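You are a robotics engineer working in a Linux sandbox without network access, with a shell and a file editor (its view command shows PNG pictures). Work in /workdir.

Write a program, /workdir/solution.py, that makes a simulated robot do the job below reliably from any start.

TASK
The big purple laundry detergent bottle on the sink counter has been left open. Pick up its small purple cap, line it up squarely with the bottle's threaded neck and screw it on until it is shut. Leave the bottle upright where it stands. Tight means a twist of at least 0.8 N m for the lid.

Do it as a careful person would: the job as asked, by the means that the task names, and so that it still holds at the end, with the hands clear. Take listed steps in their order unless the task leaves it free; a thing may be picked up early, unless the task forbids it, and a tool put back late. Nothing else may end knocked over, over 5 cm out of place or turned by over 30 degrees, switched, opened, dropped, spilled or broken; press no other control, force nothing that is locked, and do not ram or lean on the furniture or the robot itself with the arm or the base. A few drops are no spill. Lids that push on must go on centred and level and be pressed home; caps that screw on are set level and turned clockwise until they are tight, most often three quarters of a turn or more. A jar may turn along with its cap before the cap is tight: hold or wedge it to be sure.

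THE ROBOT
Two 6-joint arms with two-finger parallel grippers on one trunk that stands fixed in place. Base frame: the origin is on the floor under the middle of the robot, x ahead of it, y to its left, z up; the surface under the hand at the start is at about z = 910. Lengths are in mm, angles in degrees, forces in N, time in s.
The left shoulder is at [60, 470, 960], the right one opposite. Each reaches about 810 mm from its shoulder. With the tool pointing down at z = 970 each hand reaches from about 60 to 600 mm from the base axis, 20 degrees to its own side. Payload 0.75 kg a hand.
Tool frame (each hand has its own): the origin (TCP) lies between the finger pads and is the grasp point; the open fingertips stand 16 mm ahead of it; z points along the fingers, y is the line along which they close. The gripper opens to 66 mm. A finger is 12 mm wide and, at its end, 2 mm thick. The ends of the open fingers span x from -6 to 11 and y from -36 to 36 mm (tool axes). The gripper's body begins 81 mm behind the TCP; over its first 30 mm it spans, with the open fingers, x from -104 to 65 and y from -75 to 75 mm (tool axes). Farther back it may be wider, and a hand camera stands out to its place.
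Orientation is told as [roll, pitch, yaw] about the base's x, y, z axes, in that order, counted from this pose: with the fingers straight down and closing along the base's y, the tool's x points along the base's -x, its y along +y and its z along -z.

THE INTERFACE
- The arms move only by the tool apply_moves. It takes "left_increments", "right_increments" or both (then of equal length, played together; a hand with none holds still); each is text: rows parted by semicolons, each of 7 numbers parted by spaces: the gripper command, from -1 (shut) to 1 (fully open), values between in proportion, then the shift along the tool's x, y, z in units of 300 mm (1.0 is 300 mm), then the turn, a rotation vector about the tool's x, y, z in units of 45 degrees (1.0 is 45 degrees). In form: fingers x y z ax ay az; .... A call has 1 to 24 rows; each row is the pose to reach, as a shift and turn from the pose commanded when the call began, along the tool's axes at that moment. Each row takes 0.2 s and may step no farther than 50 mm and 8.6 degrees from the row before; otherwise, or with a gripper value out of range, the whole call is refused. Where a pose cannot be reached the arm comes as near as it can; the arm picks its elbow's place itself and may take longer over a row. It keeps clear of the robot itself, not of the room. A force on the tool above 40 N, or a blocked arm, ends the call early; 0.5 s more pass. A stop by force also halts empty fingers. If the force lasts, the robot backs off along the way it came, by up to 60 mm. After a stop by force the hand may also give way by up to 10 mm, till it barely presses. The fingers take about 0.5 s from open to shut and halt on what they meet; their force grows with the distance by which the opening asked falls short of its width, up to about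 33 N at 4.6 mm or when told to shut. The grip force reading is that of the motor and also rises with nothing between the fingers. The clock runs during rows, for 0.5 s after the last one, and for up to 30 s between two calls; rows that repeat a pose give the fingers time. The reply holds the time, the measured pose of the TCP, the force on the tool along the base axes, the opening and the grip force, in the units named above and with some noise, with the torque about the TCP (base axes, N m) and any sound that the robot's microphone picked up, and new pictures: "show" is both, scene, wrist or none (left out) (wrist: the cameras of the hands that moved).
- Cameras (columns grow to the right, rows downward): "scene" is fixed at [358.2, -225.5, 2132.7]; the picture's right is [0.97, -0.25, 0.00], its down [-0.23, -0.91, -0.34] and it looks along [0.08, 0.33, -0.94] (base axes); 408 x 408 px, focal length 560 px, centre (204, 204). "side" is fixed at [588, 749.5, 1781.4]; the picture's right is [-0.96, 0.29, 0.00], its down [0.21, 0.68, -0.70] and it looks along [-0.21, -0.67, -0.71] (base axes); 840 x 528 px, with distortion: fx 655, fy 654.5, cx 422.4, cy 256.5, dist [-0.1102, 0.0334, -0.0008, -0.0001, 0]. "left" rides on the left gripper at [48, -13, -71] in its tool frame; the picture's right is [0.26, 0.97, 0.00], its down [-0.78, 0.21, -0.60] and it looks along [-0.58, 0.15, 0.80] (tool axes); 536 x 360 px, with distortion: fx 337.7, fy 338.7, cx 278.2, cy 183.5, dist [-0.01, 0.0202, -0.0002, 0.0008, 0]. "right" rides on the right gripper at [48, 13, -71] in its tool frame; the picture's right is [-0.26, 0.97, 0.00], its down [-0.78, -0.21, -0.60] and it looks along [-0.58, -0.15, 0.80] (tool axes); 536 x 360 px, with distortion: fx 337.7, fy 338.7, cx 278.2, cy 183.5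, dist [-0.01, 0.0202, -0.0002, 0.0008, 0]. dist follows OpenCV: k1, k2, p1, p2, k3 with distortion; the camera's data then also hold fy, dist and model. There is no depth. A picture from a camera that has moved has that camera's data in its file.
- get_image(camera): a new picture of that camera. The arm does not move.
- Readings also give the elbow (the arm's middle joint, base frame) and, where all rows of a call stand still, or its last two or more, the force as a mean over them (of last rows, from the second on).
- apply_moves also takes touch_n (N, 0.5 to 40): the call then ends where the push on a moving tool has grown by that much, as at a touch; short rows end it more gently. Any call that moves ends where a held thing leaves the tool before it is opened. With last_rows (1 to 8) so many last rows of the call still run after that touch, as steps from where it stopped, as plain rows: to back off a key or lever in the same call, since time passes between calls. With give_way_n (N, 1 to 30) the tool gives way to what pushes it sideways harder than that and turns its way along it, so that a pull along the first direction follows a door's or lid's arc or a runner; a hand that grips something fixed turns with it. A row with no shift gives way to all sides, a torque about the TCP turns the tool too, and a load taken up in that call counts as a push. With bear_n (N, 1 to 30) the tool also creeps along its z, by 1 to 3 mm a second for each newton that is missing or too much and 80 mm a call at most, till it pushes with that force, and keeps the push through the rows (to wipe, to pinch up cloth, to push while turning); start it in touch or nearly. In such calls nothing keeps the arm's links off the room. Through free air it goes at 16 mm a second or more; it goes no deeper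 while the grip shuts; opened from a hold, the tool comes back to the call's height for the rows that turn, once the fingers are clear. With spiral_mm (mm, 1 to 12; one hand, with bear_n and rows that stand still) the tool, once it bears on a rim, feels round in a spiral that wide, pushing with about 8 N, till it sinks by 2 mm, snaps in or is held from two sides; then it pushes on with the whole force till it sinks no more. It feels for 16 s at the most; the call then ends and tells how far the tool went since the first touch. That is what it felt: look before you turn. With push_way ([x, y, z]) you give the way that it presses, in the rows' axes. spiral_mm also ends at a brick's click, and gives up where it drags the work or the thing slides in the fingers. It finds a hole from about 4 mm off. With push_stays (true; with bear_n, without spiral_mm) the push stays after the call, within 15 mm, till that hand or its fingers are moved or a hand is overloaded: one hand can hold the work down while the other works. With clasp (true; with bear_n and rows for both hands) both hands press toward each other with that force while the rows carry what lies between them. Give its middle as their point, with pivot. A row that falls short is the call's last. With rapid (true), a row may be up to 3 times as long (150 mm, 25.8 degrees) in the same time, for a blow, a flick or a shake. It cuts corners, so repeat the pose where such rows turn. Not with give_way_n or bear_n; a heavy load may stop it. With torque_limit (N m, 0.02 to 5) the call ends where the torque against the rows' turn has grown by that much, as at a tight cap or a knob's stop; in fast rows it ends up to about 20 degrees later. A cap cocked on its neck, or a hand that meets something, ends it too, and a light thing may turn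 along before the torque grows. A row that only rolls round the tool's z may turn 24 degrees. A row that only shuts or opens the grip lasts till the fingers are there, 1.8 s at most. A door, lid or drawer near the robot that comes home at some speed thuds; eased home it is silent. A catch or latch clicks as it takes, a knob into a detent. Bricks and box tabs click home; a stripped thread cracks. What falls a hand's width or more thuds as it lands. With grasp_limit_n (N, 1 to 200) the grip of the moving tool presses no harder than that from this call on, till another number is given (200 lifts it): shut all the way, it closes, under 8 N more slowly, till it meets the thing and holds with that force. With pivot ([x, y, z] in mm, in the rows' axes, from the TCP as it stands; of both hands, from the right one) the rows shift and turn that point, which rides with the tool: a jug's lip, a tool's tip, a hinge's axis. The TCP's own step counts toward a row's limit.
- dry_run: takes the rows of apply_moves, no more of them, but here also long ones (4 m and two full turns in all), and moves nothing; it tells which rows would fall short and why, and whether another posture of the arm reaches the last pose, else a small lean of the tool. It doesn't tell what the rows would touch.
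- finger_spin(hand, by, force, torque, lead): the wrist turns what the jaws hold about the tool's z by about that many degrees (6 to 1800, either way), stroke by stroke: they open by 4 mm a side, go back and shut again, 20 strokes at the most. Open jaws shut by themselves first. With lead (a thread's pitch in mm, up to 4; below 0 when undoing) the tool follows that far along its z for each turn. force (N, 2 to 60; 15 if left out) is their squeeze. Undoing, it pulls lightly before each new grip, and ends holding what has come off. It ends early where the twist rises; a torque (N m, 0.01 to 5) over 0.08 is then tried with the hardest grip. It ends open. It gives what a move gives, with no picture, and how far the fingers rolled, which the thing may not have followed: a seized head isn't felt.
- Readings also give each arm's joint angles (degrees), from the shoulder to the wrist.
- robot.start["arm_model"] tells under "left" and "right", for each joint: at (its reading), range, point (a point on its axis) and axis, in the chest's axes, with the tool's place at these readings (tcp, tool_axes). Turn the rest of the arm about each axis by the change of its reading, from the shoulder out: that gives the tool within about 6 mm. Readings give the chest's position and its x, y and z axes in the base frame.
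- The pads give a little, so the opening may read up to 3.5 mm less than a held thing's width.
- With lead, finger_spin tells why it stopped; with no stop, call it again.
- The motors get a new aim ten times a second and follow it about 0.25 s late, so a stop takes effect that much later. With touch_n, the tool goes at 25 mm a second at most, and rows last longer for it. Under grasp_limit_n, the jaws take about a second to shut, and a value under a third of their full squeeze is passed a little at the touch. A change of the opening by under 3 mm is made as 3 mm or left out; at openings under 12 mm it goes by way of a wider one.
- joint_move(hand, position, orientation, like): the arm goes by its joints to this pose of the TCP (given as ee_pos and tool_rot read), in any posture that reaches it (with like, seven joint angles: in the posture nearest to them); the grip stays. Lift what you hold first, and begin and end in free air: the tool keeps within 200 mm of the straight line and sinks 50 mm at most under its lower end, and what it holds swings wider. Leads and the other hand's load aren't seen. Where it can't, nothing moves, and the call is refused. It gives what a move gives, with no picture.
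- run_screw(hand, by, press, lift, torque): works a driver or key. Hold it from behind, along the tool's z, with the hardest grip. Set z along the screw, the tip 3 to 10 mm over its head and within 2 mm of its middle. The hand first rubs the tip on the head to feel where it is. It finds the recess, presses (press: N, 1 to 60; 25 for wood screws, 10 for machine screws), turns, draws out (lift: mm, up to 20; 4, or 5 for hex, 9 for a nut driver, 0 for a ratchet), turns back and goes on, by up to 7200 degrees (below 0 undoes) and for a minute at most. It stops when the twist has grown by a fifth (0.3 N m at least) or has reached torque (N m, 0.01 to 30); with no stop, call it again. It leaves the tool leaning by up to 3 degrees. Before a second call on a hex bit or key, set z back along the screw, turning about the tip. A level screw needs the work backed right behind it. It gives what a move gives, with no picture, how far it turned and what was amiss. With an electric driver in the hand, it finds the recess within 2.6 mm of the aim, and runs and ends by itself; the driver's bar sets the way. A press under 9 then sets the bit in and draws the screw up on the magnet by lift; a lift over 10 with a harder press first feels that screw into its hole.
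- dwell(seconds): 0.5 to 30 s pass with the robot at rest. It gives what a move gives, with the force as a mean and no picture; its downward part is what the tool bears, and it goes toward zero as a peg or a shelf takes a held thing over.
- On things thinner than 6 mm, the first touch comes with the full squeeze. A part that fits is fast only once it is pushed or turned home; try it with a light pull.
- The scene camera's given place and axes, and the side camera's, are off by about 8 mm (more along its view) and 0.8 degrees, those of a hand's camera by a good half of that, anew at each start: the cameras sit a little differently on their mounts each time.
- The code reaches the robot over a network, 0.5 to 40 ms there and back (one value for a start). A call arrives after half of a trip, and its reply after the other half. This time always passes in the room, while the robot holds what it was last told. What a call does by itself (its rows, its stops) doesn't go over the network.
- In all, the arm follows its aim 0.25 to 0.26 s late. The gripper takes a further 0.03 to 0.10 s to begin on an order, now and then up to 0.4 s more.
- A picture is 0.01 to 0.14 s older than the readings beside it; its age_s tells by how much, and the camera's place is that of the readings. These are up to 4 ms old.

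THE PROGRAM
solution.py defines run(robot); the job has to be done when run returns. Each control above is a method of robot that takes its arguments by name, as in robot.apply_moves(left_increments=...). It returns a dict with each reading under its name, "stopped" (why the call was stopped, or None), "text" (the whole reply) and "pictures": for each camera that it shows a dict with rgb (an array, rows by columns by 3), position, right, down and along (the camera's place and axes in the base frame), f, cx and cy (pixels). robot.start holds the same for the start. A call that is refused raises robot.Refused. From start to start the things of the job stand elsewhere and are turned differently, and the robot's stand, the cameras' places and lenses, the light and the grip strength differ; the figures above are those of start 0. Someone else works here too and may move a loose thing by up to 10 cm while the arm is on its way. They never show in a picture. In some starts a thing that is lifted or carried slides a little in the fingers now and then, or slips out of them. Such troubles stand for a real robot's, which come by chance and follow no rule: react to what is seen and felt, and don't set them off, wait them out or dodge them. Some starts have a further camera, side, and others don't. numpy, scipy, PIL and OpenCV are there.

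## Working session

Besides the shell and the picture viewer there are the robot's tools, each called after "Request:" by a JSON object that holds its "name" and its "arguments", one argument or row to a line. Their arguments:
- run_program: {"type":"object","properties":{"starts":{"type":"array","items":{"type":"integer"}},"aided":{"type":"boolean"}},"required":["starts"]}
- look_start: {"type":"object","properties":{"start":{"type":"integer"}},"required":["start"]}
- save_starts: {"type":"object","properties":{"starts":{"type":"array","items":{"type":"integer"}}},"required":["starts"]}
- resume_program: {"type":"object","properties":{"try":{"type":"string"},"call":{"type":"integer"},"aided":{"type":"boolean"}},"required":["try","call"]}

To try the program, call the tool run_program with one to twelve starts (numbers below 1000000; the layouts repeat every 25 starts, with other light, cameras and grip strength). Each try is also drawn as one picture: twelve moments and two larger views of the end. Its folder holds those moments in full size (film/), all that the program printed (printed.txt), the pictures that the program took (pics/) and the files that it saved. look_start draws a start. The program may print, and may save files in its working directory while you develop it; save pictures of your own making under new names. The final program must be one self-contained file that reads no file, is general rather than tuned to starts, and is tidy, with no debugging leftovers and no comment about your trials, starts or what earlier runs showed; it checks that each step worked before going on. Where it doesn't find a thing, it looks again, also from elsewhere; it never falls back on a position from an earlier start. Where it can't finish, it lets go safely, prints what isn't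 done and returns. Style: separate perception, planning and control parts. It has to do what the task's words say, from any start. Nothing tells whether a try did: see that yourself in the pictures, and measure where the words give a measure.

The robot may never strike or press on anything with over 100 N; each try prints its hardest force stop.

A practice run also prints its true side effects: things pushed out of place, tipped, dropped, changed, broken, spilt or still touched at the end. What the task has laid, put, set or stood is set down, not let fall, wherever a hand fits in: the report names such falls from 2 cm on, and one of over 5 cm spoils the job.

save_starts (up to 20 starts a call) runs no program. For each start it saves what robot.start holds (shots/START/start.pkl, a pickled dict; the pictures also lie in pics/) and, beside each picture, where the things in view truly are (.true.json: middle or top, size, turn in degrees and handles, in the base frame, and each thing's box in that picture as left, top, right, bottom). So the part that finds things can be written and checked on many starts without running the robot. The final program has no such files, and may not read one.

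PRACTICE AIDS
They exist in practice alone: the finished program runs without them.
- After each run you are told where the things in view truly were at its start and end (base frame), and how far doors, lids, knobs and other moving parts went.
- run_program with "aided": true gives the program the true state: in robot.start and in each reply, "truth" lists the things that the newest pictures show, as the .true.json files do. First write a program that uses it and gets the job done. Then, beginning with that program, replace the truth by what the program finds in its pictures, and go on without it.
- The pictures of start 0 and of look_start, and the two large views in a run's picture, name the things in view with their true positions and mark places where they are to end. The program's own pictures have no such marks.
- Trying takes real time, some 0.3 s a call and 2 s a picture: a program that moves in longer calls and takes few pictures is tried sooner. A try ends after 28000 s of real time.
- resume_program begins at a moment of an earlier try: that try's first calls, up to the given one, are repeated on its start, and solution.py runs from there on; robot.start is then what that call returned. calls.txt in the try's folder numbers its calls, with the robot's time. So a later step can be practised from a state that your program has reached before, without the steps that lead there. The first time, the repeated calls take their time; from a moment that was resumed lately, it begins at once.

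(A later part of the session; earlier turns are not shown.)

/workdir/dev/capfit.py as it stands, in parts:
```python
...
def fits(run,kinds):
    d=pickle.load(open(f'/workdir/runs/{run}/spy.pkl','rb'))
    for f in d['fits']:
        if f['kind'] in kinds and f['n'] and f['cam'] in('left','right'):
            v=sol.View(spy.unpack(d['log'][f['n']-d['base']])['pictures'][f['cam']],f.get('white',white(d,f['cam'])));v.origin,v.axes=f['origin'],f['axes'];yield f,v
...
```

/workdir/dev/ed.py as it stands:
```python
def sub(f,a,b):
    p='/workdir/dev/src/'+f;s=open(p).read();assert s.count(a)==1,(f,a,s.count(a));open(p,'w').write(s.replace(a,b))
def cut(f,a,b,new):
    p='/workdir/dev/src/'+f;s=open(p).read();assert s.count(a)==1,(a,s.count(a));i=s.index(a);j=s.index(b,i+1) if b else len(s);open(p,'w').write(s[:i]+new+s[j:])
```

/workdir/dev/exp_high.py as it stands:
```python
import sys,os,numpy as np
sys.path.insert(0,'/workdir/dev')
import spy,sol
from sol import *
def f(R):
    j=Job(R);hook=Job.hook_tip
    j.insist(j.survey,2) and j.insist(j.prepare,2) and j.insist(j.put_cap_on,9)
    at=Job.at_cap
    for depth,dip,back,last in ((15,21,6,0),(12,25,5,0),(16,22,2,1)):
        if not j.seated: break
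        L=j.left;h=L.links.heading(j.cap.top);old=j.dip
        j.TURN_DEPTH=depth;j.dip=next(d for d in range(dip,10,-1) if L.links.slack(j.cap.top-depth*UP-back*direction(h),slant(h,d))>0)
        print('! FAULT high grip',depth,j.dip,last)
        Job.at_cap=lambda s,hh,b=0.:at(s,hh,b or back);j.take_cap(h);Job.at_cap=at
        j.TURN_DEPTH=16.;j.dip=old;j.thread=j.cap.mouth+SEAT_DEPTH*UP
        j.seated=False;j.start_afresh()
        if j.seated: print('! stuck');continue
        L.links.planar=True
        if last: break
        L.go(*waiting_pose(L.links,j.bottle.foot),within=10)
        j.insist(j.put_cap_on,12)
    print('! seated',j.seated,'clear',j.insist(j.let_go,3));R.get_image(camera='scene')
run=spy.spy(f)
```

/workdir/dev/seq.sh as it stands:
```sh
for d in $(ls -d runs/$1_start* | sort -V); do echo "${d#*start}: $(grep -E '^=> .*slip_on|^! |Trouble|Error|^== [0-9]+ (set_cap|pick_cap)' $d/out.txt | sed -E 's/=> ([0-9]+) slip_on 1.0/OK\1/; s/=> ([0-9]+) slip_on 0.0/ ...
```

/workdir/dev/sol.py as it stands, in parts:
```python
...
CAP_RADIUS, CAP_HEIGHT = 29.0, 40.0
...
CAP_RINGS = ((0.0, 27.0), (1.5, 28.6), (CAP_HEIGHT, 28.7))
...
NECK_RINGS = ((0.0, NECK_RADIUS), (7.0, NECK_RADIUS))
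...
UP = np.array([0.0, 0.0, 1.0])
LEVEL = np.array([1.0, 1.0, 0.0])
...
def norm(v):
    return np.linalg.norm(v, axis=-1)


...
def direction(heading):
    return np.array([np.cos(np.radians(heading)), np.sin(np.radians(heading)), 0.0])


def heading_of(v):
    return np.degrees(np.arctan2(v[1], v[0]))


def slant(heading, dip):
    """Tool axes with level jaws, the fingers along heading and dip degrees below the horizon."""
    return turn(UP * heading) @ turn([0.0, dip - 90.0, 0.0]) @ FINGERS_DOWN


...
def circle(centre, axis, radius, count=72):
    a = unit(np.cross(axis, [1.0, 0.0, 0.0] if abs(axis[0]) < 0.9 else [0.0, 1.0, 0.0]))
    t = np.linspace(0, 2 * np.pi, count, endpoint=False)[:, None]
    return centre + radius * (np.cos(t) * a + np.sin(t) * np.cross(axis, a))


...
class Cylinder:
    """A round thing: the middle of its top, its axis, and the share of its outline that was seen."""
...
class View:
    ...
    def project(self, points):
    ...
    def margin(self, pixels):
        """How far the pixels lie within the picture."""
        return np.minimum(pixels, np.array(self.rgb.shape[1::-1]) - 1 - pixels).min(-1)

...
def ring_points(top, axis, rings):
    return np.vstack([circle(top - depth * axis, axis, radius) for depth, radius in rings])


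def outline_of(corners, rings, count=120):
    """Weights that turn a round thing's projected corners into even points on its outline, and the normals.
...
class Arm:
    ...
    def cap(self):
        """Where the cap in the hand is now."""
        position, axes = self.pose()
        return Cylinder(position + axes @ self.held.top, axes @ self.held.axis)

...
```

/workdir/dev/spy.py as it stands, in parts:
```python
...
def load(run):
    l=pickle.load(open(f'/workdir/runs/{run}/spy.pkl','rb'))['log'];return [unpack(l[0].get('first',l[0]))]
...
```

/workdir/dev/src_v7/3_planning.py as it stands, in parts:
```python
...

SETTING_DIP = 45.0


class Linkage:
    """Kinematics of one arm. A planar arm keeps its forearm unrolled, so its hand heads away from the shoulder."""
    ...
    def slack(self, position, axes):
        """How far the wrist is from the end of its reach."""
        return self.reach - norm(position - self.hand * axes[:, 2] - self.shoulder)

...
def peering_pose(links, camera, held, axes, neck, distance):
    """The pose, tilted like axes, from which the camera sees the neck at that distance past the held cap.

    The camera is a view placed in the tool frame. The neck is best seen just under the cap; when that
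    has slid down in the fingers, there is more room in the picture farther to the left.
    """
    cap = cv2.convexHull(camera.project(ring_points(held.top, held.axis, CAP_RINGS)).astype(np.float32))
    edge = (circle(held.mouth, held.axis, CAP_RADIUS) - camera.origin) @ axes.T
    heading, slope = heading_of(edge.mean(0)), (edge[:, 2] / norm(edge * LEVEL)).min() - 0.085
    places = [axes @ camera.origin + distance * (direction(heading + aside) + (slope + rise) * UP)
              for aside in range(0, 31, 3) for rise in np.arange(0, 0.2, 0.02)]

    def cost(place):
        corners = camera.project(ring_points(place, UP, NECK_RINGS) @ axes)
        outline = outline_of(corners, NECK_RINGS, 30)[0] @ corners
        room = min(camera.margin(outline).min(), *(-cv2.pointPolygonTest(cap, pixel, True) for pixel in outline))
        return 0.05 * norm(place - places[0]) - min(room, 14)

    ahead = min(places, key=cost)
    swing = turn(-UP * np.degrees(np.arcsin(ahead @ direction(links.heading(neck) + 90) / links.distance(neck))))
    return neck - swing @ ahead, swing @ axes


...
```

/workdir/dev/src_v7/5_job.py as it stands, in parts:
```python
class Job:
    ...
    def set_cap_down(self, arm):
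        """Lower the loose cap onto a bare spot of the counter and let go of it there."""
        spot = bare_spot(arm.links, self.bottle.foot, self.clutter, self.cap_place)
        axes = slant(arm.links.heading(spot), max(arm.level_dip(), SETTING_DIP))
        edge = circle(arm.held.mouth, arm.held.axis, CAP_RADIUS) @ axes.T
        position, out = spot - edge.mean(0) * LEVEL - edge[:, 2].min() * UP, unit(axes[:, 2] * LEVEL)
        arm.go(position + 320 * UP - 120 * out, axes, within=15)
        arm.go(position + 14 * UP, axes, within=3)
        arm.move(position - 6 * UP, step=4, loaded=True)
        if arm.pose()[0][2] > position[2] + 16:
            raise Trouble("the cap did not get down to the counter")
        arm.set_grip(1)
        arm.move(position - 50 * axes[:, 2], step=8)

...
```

View /workdir/dev/m0.png

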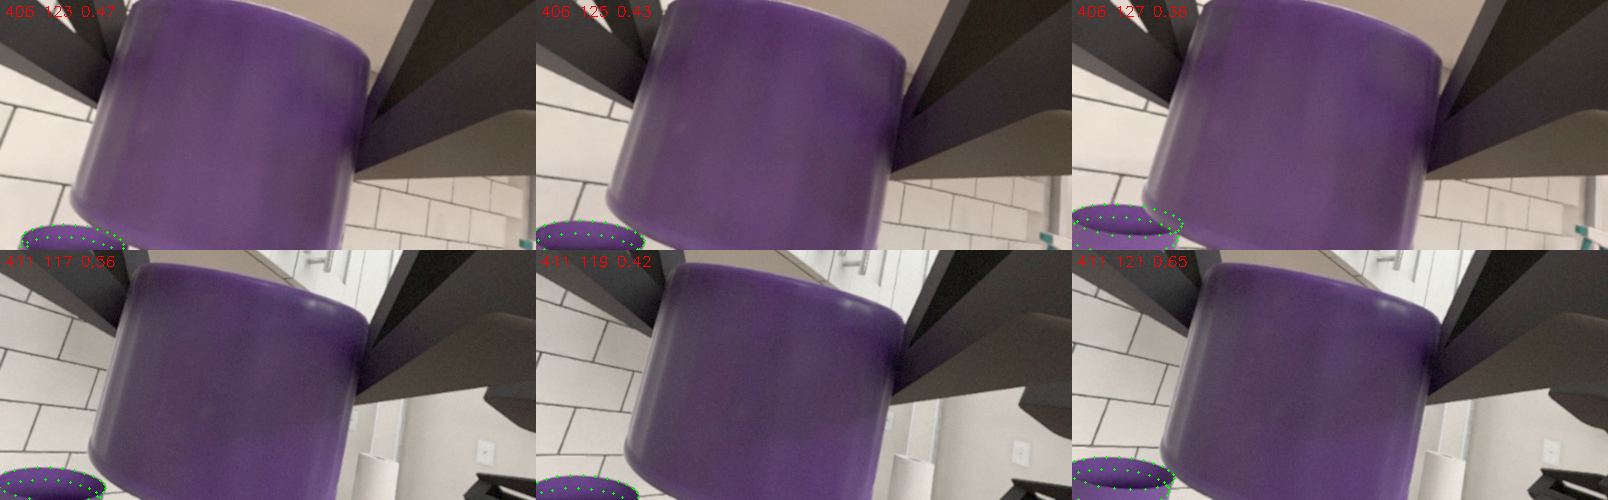

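```bash
cd /workdir; python3 - <<'E'
import sys;sys.path.insert(0,'dev')
from ed import *
J='5_job.py';P='3_planning.py'
sub(P,'''SETTING_DIP = 45.0
''','''SETTING_DIP = 45.0
# Corners of the finger on the tool's +y side while it holds the cap.
FINGER = np.array([[7.0, 0, 16], [-3, 0, 16], [20, 28, -44], [-12, 0, -44]]) + [0, CAP_RADIUS, 0]
''')
cut(P,'''    has slid down in the fingers, there is more room''','''    ahead = min(places, key=cost)''','''    has slid down in the fingers, there is more room in the picture to one side of it.
    """
    hulls = [cv2.convexHull(camera.project(points).astype(np.float32))
             for points in (ring_points(held.top, held.axis, CAP_RINGS), FINGER, FINGER * [1, -1, 1])]
    edge = (circle(held.mouth, held.axis, CAP_RADIUS) - camera.origin) @ axes.T
    heading, slope = heading_of(edge.mean(0)), (edge[:, 2] / norm(edge * LEVEL)).min() - 0.085
    under = axes @ camera.origin + distance * (direction(heading) + slope * UP)
    places = [axes @ camera.origin + distance * (direction(heading + aside) + rise * UP)
              for aside in range(-48, 31, 3) for rise in np.arange(slope, 0.05, 0.02)]

    def cost(place):
        corners = camera.project(ring_points(place, UP, NECK_RINGS) @ axes)
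        outline = outline_of(corners, NECK_RINGS, 30)[0] @ corners
        gaps = [-cv2.pointPolygonTest(hull, pixel, True) for hull in hulls for pixel in outline]
        return 0.05 * norm(place - under) - min(camera.margin(outline).min(), *gaps, 14)

''')
sub(J,'position + 320 * UP - 120 * out','position + 320 * UP - 200 * out')
E
bash dev/build.sh; cat > dev/peer.py <<'E'
import sys,pickle,time,numpy as np,cv2
sys.path.insert(0,'/workdir/dev');import sol,spy,capfit
from sol import *
np.set_printoptions(precision=0,suppress=True);ims=[]
for a in sys.argv[1:]:
    run,n=a.split(':');d=pickle.load(open(f'/workdir/runs/{run}/spy.pkl','rb'));n=int(n)
    key=max(k for k in d['states'] if k[0]<=n and k[1]=='seat_cap');job,arms=pickle.loads(d['states'][key]);A=arms[0]
    f,v=[(f,v) for f,v in capfit.fits(run,('cap',)) if f['n']==n][0]
    cam=A['camera'];R=v.axes.T@cam.axes;p=v.origin-R@cam.origin;held=Cylinder((f['top']-p)@R,f['axis']@R)
    t=f['T']['laundry detergent'];neck=np.r_[t['centre'][:2],1162.];axes=slant(A['links'].heading(neck),23)
    im=(255*(v.rgb/255)**0.7).astype(np.uint8)[:,:,::-1].copy()
    for s in (1,-1): cv2.polylines(im,[cv2.convexHull(cam.project(FINGER*[1,s,1]).astype(np.int32))],True,(0,0,255))
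    for dist,col in ((215,(0,255,0)),(160,(255,0,0))):
        t0=time.time();P,X=peering_pose(A['links'],cam,held,axes,neck,dist);h=A['links'].heading(neck);M=np.array([direction(h),direction(h+90),UP])
        print(a,'held',held.top,dist,'mouth rel neck',M@(P+X@held.mouth-neck),'slack %.0f'%A['links'].slack(P,X),'%.1fs'%(time.time()-t0))
        for q in cam.project((ring_points(neck,UP,NECK_RINGS)-P)@X)[::2]: cv2.circle(im,tuple(np.round(q).astype(int)),1,col,-1)
    ims.append(im[::-1,::-1][110:])
while len(ims)%3: ims.append(ims[0]*0)
cv2.imwrite('/workdir/dev/m0.png',np.vstack([np.hstack(ims[i:i+3]) for i in range(0,len(ims),3)]))
E
n=$(grep -m1 ' neck ' runs/042_start412/out.txt | cut -d' ' -f2); m=$(grep -m1 ' neck ' runs/040_start204/out.txt | cut -d' ' -f2);  k=$(grep -m1 ' neck ' runs/040_start312/out.txt | cut -d' ' -f2); python3 dev/peer.py 042_start406:123 042_start411:117 042_start411:90 042_start412:$n 040_start204:$m 040_start312:$k
```

```text
042_start406:123 held [-13.   1.  -2.] 215 mouth rel neck [-132.   70.   -5.] slack 139 0.2s
042_start406:123 held [-13.   1.  -2.] 160 mouth rel neck [-76.  68. -11.] slack 99 0.2s
042_start411:117 held [-6.  1. -2.] 215 mouth rel neck [-127.   72.   -8.] slack 161 0.2s
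042_start411:117 held [-6.  1. -2.] 160 mouth rel neck [-71.  63. -13.] slack 124 0.2s
042_start411:90 held [-15.   0.  -3.] 215 mouth rel neck [-129.  -27.   38.] slack 135 0.2s
042_start411:90 held [-15.   0.  -3.] 160 mouth rel neck [-71. -33.  26.] slack 102 0.1s
042_start412:60 held [-28.   1.  -2.] 215 mouth rel neck [-124.  -18.   22.] slack 187 0.1s
042_start412:60 held [-28.   1.  -2.] 160 mouth rel neck [-70. -12.  18.] slack 154 0.1s
040_start204:61 held [-29.   1.  -0.] 215 mouth rel neck [-119.  -14.   26.] slack 112 0.1s
040_start204:61 held [-29.   1.  -0.] 160 mouth rel neck [-64.  -8.  19.] slack 73 0.1s
040_start312:61 held [-24.   0.   1.] 215 mouth rel neck [-119.  -18.   27.] slack 177 0.1s
040_start312:61 held [-24.   0.   1.] 160 mouth rel neck [-65. -11.  20.] slack 145 0.1s
```

View /workdir/dev/m0.png

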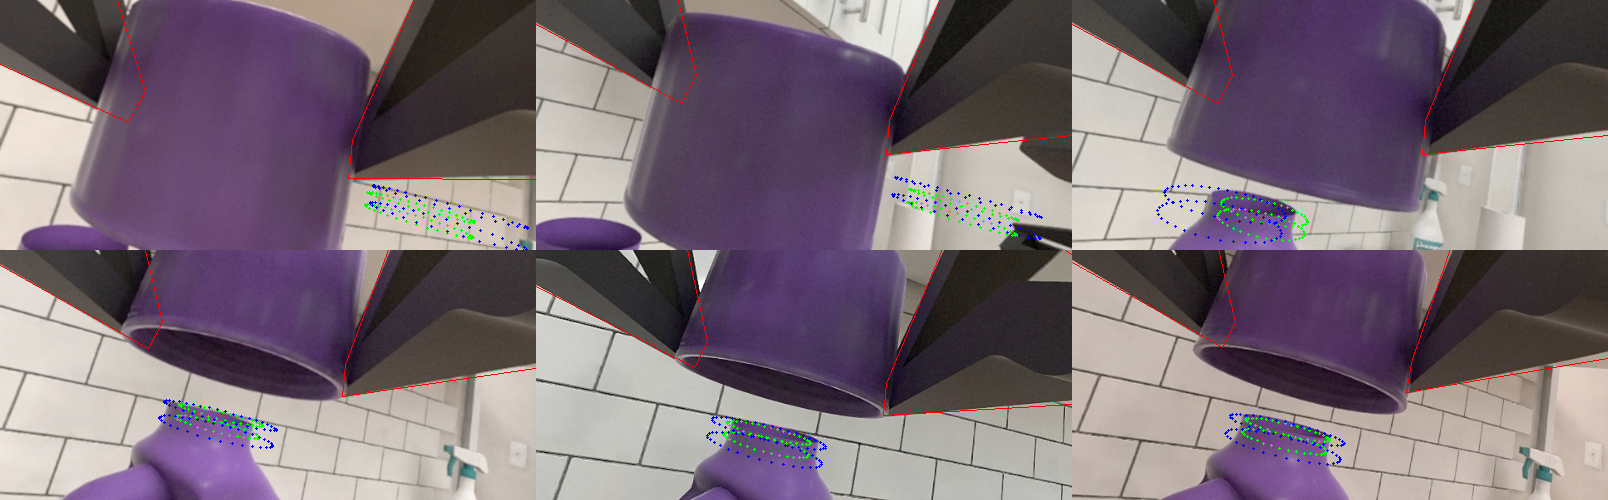

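```bash
cd /workdir; python3 - <<'E'
import sys;sys.path.insert(0,'dev')
from ed import *
sub('3_planning.py','''direction(heading + aside) + rise * UP)
              for aside in range(-48, 31, 3) for rise in np.arange(slope, 0.05, 0.02)]''','''direction(heading + aside) + (slope + rise) * UP)
              for aside in range(-48, 31, 3) for rise in np.arange(0, 0.56, 0.02)]''')
E
bash dev/build.sh; sed -i 's/((15,21,6,0),(12,25,5,0),(16,22,2,1))/((12,25,5,0),(9,25,3,0),(10,27,5,0),(16,22,2,1))/' dev/exp_high.py; cp dev/exp_high.py solution.py; cp -r dev/src dev/src_v8
```

```text
(no output)
```

Request:
{"name": "run_program", "arguments": {
  "starts": [406,411,405,417,402,424],
  "aided": true
}}

```text
start 406: the program ran to its end; ended at 316 s after 202 calls; force stops 0; side effects: none; picture: runs/043_start406/film.png
truly, at the start (base frame, mm): laundry detergent middle [637.0, 147.0, 1051.0], turned 117.0 degrees; dinner plate middle [460.0, -300.0, 920.0], turned 90.0 degrees; dish cloth middle [480.0, -690.0, 911.0], its own corners [[659.0, -817.0, 911.0], [610.0, -521.0, 911.0], [309.0, -565.0, 911.0], [361.0, -864.0, 911.0]], 100% lying open; tap spout middle [739.0, 495.0, 1182.0], turned to 0.0 degrees (shut 0.0, open 60.0)
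truly, at the end (base frame, mm): laundry detergent middle [641.0, 146.0, 1051.0], turned 117.0 degrees; dinner plate middle [460.0, -300.0, 920.0], turned 90.0 degrees; tap spout middle [739.0, 495.0, 1182.0], turned to 0.0 degrees (shut 0.0, open 60.0); cereal bowl middle [720.0, -400.0, 941.0], turned 90.0 degrees; dish cloth middle [480.0, -690.0, 911.0], its own corners [[659.0, -817.0, 911.0], [610.0, -521.0, 911.0], [309.0, -565.0, 911.0], [361.0, -864.0, 911.0]], 100% lying open; lid middle [497.0, -84.0, 930.0], turned 109.0 degrees
truly, parts that move: tap spout turns from 0 (shut) to 60 (open) degrees: 0 at the start, 0 to 0 on the way, 0 at the end; dishwasher program dial turns from 0 (shut) to 240 (open) degrees: 0 at the start, 0 to 0 on the way, 0 at the end; candles drawer slides from 0 (shut) to 95 (open) mm: 0 at the start, 0 to 0 on the way, 0 at the end; tap lever turns from 0 (shut) to 40 (open) degrees: 0 at the start, 0 to 0 on the way, 0 at the end; bouillon drawer slides from 0 (shut) to 95 (open) mm: 0 at the start, 0 to 0 on the way, 0 at the end; ginger drawer slides from 0 (shut) to 95 (open) mm: 0 at the start, 0 to 0 on the way, 0 at the end

start 411: the program ran to its end; ended at 381 s after 242 calls; force stops 0; side effects: none; picture: runs/043_start411/film.png
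truly, at the start (base frame, mm): laundry detergent middle [469.0, 0.0, 1051.0], turned -56.0 degrees; dinner plate middle [460.0, -450.0, 920.0], turned 90.0 degrees; lid middle [520.0, -250.0, 930.0], turned 90.0 degrees; sponge middle [400.0, -180.0, 926.0]; dishwasher program dial middle [280.0, -310.0, 777.0], turned to 0.0 degrees (shut 0.0, open 240.0); dishwasher power button middle [289.0, -250.0, 771.0], slid to -0.0 (shut 0.0, open 2.0)
truly, at the end (base frame, mm): laundry detergent middle [480.0, -5.0, 1051.0], turned -61.0 degrees; dinner plate middle [460.0, -450.0, 920.0], turned 90.0 degrees; tap spout middle [739.0, 345.0, 1182.0], turned to 0.0 degrees (shut 0.0, open 60.0); sponge middle [400.0, -180.0, 926.0]; lid middle [383.0, -78.0, 930.0], turned 124.0 degrees; mug middle [708.0, -266.0, 958.0], turned 130.0 degrees
truly, parts that move: dishwasher program dial turns from 0 (shut) to 240 (open) degrees: 0 at the start, 0 to 0 on the way, 0 at the end; dishwasher power button slides from 0 (shut) to 2 (open) mm: -0 at the start, -0 to -0 on the way, -0 at the end; tap spout turns from 0 (shut) to 60 (open) degrees: 0 at the start, 0 to 0 on the way, 0 at the end; candles drawer slides from 0 (shut) to 95 (open) mm: -0 at the start, -0 to -0 on the way, -0 at the end; tap lever turns from 0 (shut) to 40 (open) degrees: 0 at the start, 0 to 0 on the way, 0 at the end

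start 405: the program ran to its end; ended at 452 s after 282 calls; force stops 0; side effects: none; picture: runs/043_start405/film.png
truly, at the start (base frame, mm): laundry detergent middle [502.0, 111.0, 1052.0], turned 37.0 degrees; dinner plate middle [460.0, -350.0, 920.0], turned 90.0 degrees; dish cloth middle [480.0, -740.0, 911.0], its own corners [[659.0, -867.0, 911.0], [610.0, -571.0, 911.0], [309.0, -615.0, 911.0], [361.0, -914.0, 911.0]], 100% lying open; tap spout middle [739.0, 445.0, 1182.0], turned to 0.0 degrees (shut 0.0, open 60.0); lid middle [520.0, -150.0, 930.0], turned 90.0 degrees
truly, at the end (base frame, mm): laundry detergent middle [502.0, 109.0, 1051.0], turned 35.0 degrees; dinner plate middle [460.0, -350.0, 920.0], turned 90.0 degrees; tap spout middle [739.0, 445.0, 1182.0], turned to 0.0 degrees (shut 0.0, open 60.0); lid middle [401.0, -182.0, 930.0], turned 95.0 degrees; cereal bowl middle [720.0, -450.0, 941.0], turned 90.0 degrees; sponge middle [400.0, -80.0, 926.0]
truly, parts that move: tap spout turns from 0 (shut) to 60 (open) degrees: 0 at the start, 0 to 0 on the way, 0 at the end; dishwasher program dial turns from 0 (shut) to 240 (open) degrees: 0 at the start, 0 to 0 on the way, 0 at the end; dishwasher power button slides from 0 (shut) to 2 (open) mm: -0 at the start, -0 to -0 on the way, -0 at the end; candles drawer slides from 0 (shut) to 95 (open) mm: 0 at the start, 0 to 0 on the way, 0 at the end; tap lever turns from 0 (shut) to 40 (open) degrees: 0 at the start, 0 to 0 on the way, 0 at the end

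start 417: the program ran to its end; ended at 306 s after 187 calls; force stops 2, the hardest at 40 N; side effects: none; picture: runs/043_start417/film.png
truly, at the start (base frame, mm): laundry detergent middle [637.0, 208.0, 1051.0], turned 2.0 degrees; dish cloth middle [480.0, -640.0, 911.0], its own corners [[659.0, -767.0, 911.0], [610.0, -471.0, 911.0], [309.0, -515.0, 911.0], [361.0, -814.0, 911.0]], 100% lying open; dinner plate middle [460.0, -250.0, 920.0], turned 90.0 degrees; kitchen roll middle [600.0, -760.0, 1026.0], turned 90.0 degrees; tap spout middle [739.0, 545.0, 1182.0], turned to 0.0 degrees (shut 0.0, open 60.0)
truly, at the end (base frame, mm): laundry detergent middle [637.0, 207.0, 1051.0], turned 2.0 degrees; dinner plate middle [460.0, -250.0, 920.0], turned 90.0 degrees; tap spout middle [739.0, 545.0, 1182.0], turned to 0.0 degrees (shut 0.0, open 60.0); dish cloth middle [480.0, -640.0, 911.0], its own corners [[659.0, -767.0, 911.0], [610.0, -471.0, 911.0], [309.0, -515.0, 911.0], [361.0, -814.0, 911.0]], 100% lying open; cereal bowl middle [720.0, -350.0, 941.0], turned 90.0 degrees
truly, parts that move: tap spout turns from 0 (shut) to 60 (open) degrees: 0 at the start, 0 to 0 on the way, 0 at the end; dishwasher program dial turns from 0 (shut) to 240 (open) degrees: 0 at the start, 0 to 0 on the way, 0 at the end; dishwasher power button slides from 0 (shut) to 2 (open) mm: -0 at the start, -0 to -0 on the way, -0 at the end; candles drawer slides from 0 (shut) to 95 (open) mm: -0 at the start, -0 to -0 on the way, -0 at the end; bouillon drawer slides from 0 (shut) to 95 (open) mm: 0 at the start, 0 to 0 on the way, 0 at the end; tap lever turns from 0 (shut) to 40 (open) degrees: 0 at the start, 0 to 0 on the way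, 0 at the end; ginger drawer slides from 0 (shut) to 95 (open) mm: 0 at the start, 0 to 0 on the way, 0 at the end

start 402: the program ran to its end; ended at 401 s after 258 calls; force stops 0; side effects: none; picture: runs/043_start402/film.png
truly, at the start (base frame, mm): laundry detergent middle [416.0, 144.0, 1051.0], turned -33.0 degrees; dinner plate middle [460.0, -300.0, 920.0], turned 90.0 degrees; dish cloth middle [480.0, -690.0, 911.0], its own corners [[659.0, -817.0, 911.0], [610.0, -521.0, 911.0], [309.0, -565.0, 911.0], [361.0, -864.0, 911.0]], 100% lying open
truly, at the end (base frame, mm): laundry detergent middle [408.0, 146.0, 1051.0], turned -38.0 degrees; dinner plate middle [460.0, -300.0, 920.0], turned 90.0 degrees; lid middle [363.0, -155.0, 930.0], turned 92.0 degrees; cereal bowl middle [720.0, -400.0, 941.0], turned 90.0 degrees; dish cloth middle [480.0, -690.0, 911.0], its own corners [[659.0, -817.0, 911.0], [610.0, -521.0, 911.0], [309.0, -565.0, 911.0], [361.0, -864.0, 911.0]], 100% lying open
truly, parts that move: tap spout turns from 0 (shut) to 60 (open) degrees: 0 at the start, 0 to 0 on the way, 0 at the end

start 424: the program ran to its end; ended at 378 s after 244 calls; force stops 2, the hardest at 40 N; side effects: none; picture: runs/043_start424/film.png
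truly, at the start (base frame, mm): laundry detergent middle [660.0, 189.0, 1051.0], turned 149.0 degrees; dish cloth middle [480.0, -590.0, 911.0], its own corners [[659.0, -717.0, 911.0], [610.0, -421.0, 911.0], [309.0, -465.0, 911.0], [361.0, -764.0, 911.0]], 100% lying open; dinner plate middle [460.0, -200.0, 920.0], turned 90.0 degrees; kitchen roll middle [600.0, -710.0, 1026.0], turned 90.0 degrees
truly, at the end (base frame, mm): laundry detergent middle [661.0, 188.0, 1051.0], turned 153.0 degrees; dish cloth middle [480.0, -590.0, 911.0], its own corners [[659.0, -717.0, 911.0], [610.0, -421.0, 911.0], [309.0, -465.0, 911.0], [361.0, -764.0, 911.0]], 100% lying open; dinner plate middle [460.0, -200.0, 920.0], turned 90.0 degrees; kitchen roll middle [600.0, -710.0, 1026.0], turned 90.0 degrees; sponge middle [400.0, 70.0, 926.0]
truly, parts that move: tap spout turns from 0 (shut) to 60 (open) degrees: 0 at the start, 0 to 0 on the way, 0 at the end; candles drawer slides from 0 (shut) to 95 (open) mm: 0 at the start, 0 to 0 on the way, 0 at the end; ginger drawer slides from 0 (shut) to 95 (open) mm: 0 at the start, 0 to 0 on the way, 0 at the end; bouillon drawer slides from 0 (shut) to 95 (open) mm: 0 at the start, 0 to 0 on the way, 0 at the end; tap lever turns from 0 (shut) to 40 (open) degrees: 0 at the start, 0 to 0 on the way, 0 at the end
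```

```bash
cd /workdir; bash dev/seq.sh 043 | cut -c1-330; python3 dev/tol.py 043 | tail -3; for s in 417 424; do grep '^T ' runs/043_start$s/out.txt | tail -1; tail -4 runs/043_start$s/out.txt | cut -c1-110; done
```

```text
402: 17 pick_cap;OK75;|HIGH 12 25 0;OK106;|HIGH 9 25 0;OK139;|HIGH 10 27 0;no170;no188;no208;OK233;|HIGH 16 22 1;249 set_cap_down;! seated False clear True;
405: 17 pick_cap;no74;no91;OK112;|HIGH 12 25 0;OK145;|HIGH 9 25 0;no177;OK200;|HIGH 10 27 0;no230;OK250;|HIGH 16 22 1;268 set_cap_down;left hand did not get to its place.;273 set_cap_down;! seated False clear True;
406: 17 pick_cap;OK73;|HIGH 12 25 0;OK108;|HIGH 9 25 0;OK139;|HIGH 10 27 0;OK178;|HIGH 16 22 1;194 set_cap_down;! seated False clear True;
411: 17 pick_cap;OK74;|HIGH 12 25 0;OK107;|HIGH 9 25 0;no134;no149;OK167;|HIGH 10 27 0;no197;OK215;|HIGH 16 22 1;231 set_cap_down;! seated False clear True;
417: 17 pick_cap;OK65;|HIGH 12 25 0;OK99;|HIGH 9 25 0;OK134;|HIGH 10 27 0;OK163;|HIGH 16 22 1;179 set_cap_down;! 182 STOP left;! 184 STOP left;! seated False clear True;
424: 17 pick_cap;! 62 STOP left;no63;OK86;|HIGH 12 25 0;OK121;|HIGH 9 25 0;OK156;|HIGH 10 27 0;no192;! 213 STOP left;OK214;|HIGH 16 22 1;231 set_cap_down;! seated False clear True;
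1 aside 0 1 5 / 6; 1 aside 1 2 3 / 5; 1 aside 2 3 1 / 1; 1 aside 3 9 0 / 4; 
-1 aside 0 1 7 / 9; -1 aside 1 2 5 / 5; -1 aside 2 3 3 / 3; -1 aside 3 9 0 / 3; 
err mean [ 1.  -0.6  0.3] sd [2.4 1.  1. ]
T 187 lau [637, 207, 1051] y2 t0 lid [638, 207, 1179] y128 t0 rel 126
g 186 l miss [-2.9  2.3 -4.6] lag [ 0.6 -0.6 -2.  -0.1 -0.2  0.4][ 0.1 -0.4 -0.3  0.   0.9  0. ]
! seated False clear True
T 187 lau [637, 207, 1051] y2 t0 lid [638, 207, 1179] y128 t0 rel 126
== end 187 real 617s
T 219 lau [661, 188, 1051] y153 t0 lid [661, 188, 1179] y134 t0 rel -19
#243 t378 l n18 p[393.6, 397.4, 1222.9] ypr[-10.4  35.4  -3.8] F[10  0  6] T[-0.15, -0.41, -0.03] g66.0/0 q[ 1
g 243 l miss [-5.7  0.8 -4.6] lag [ 0.2 -0.1 -0.8  0.5  0.3 -0.1][-0.2  0.9 -0.1 -0.   1.   0. ]
! seated False clear True
== end 244 real 760s
```

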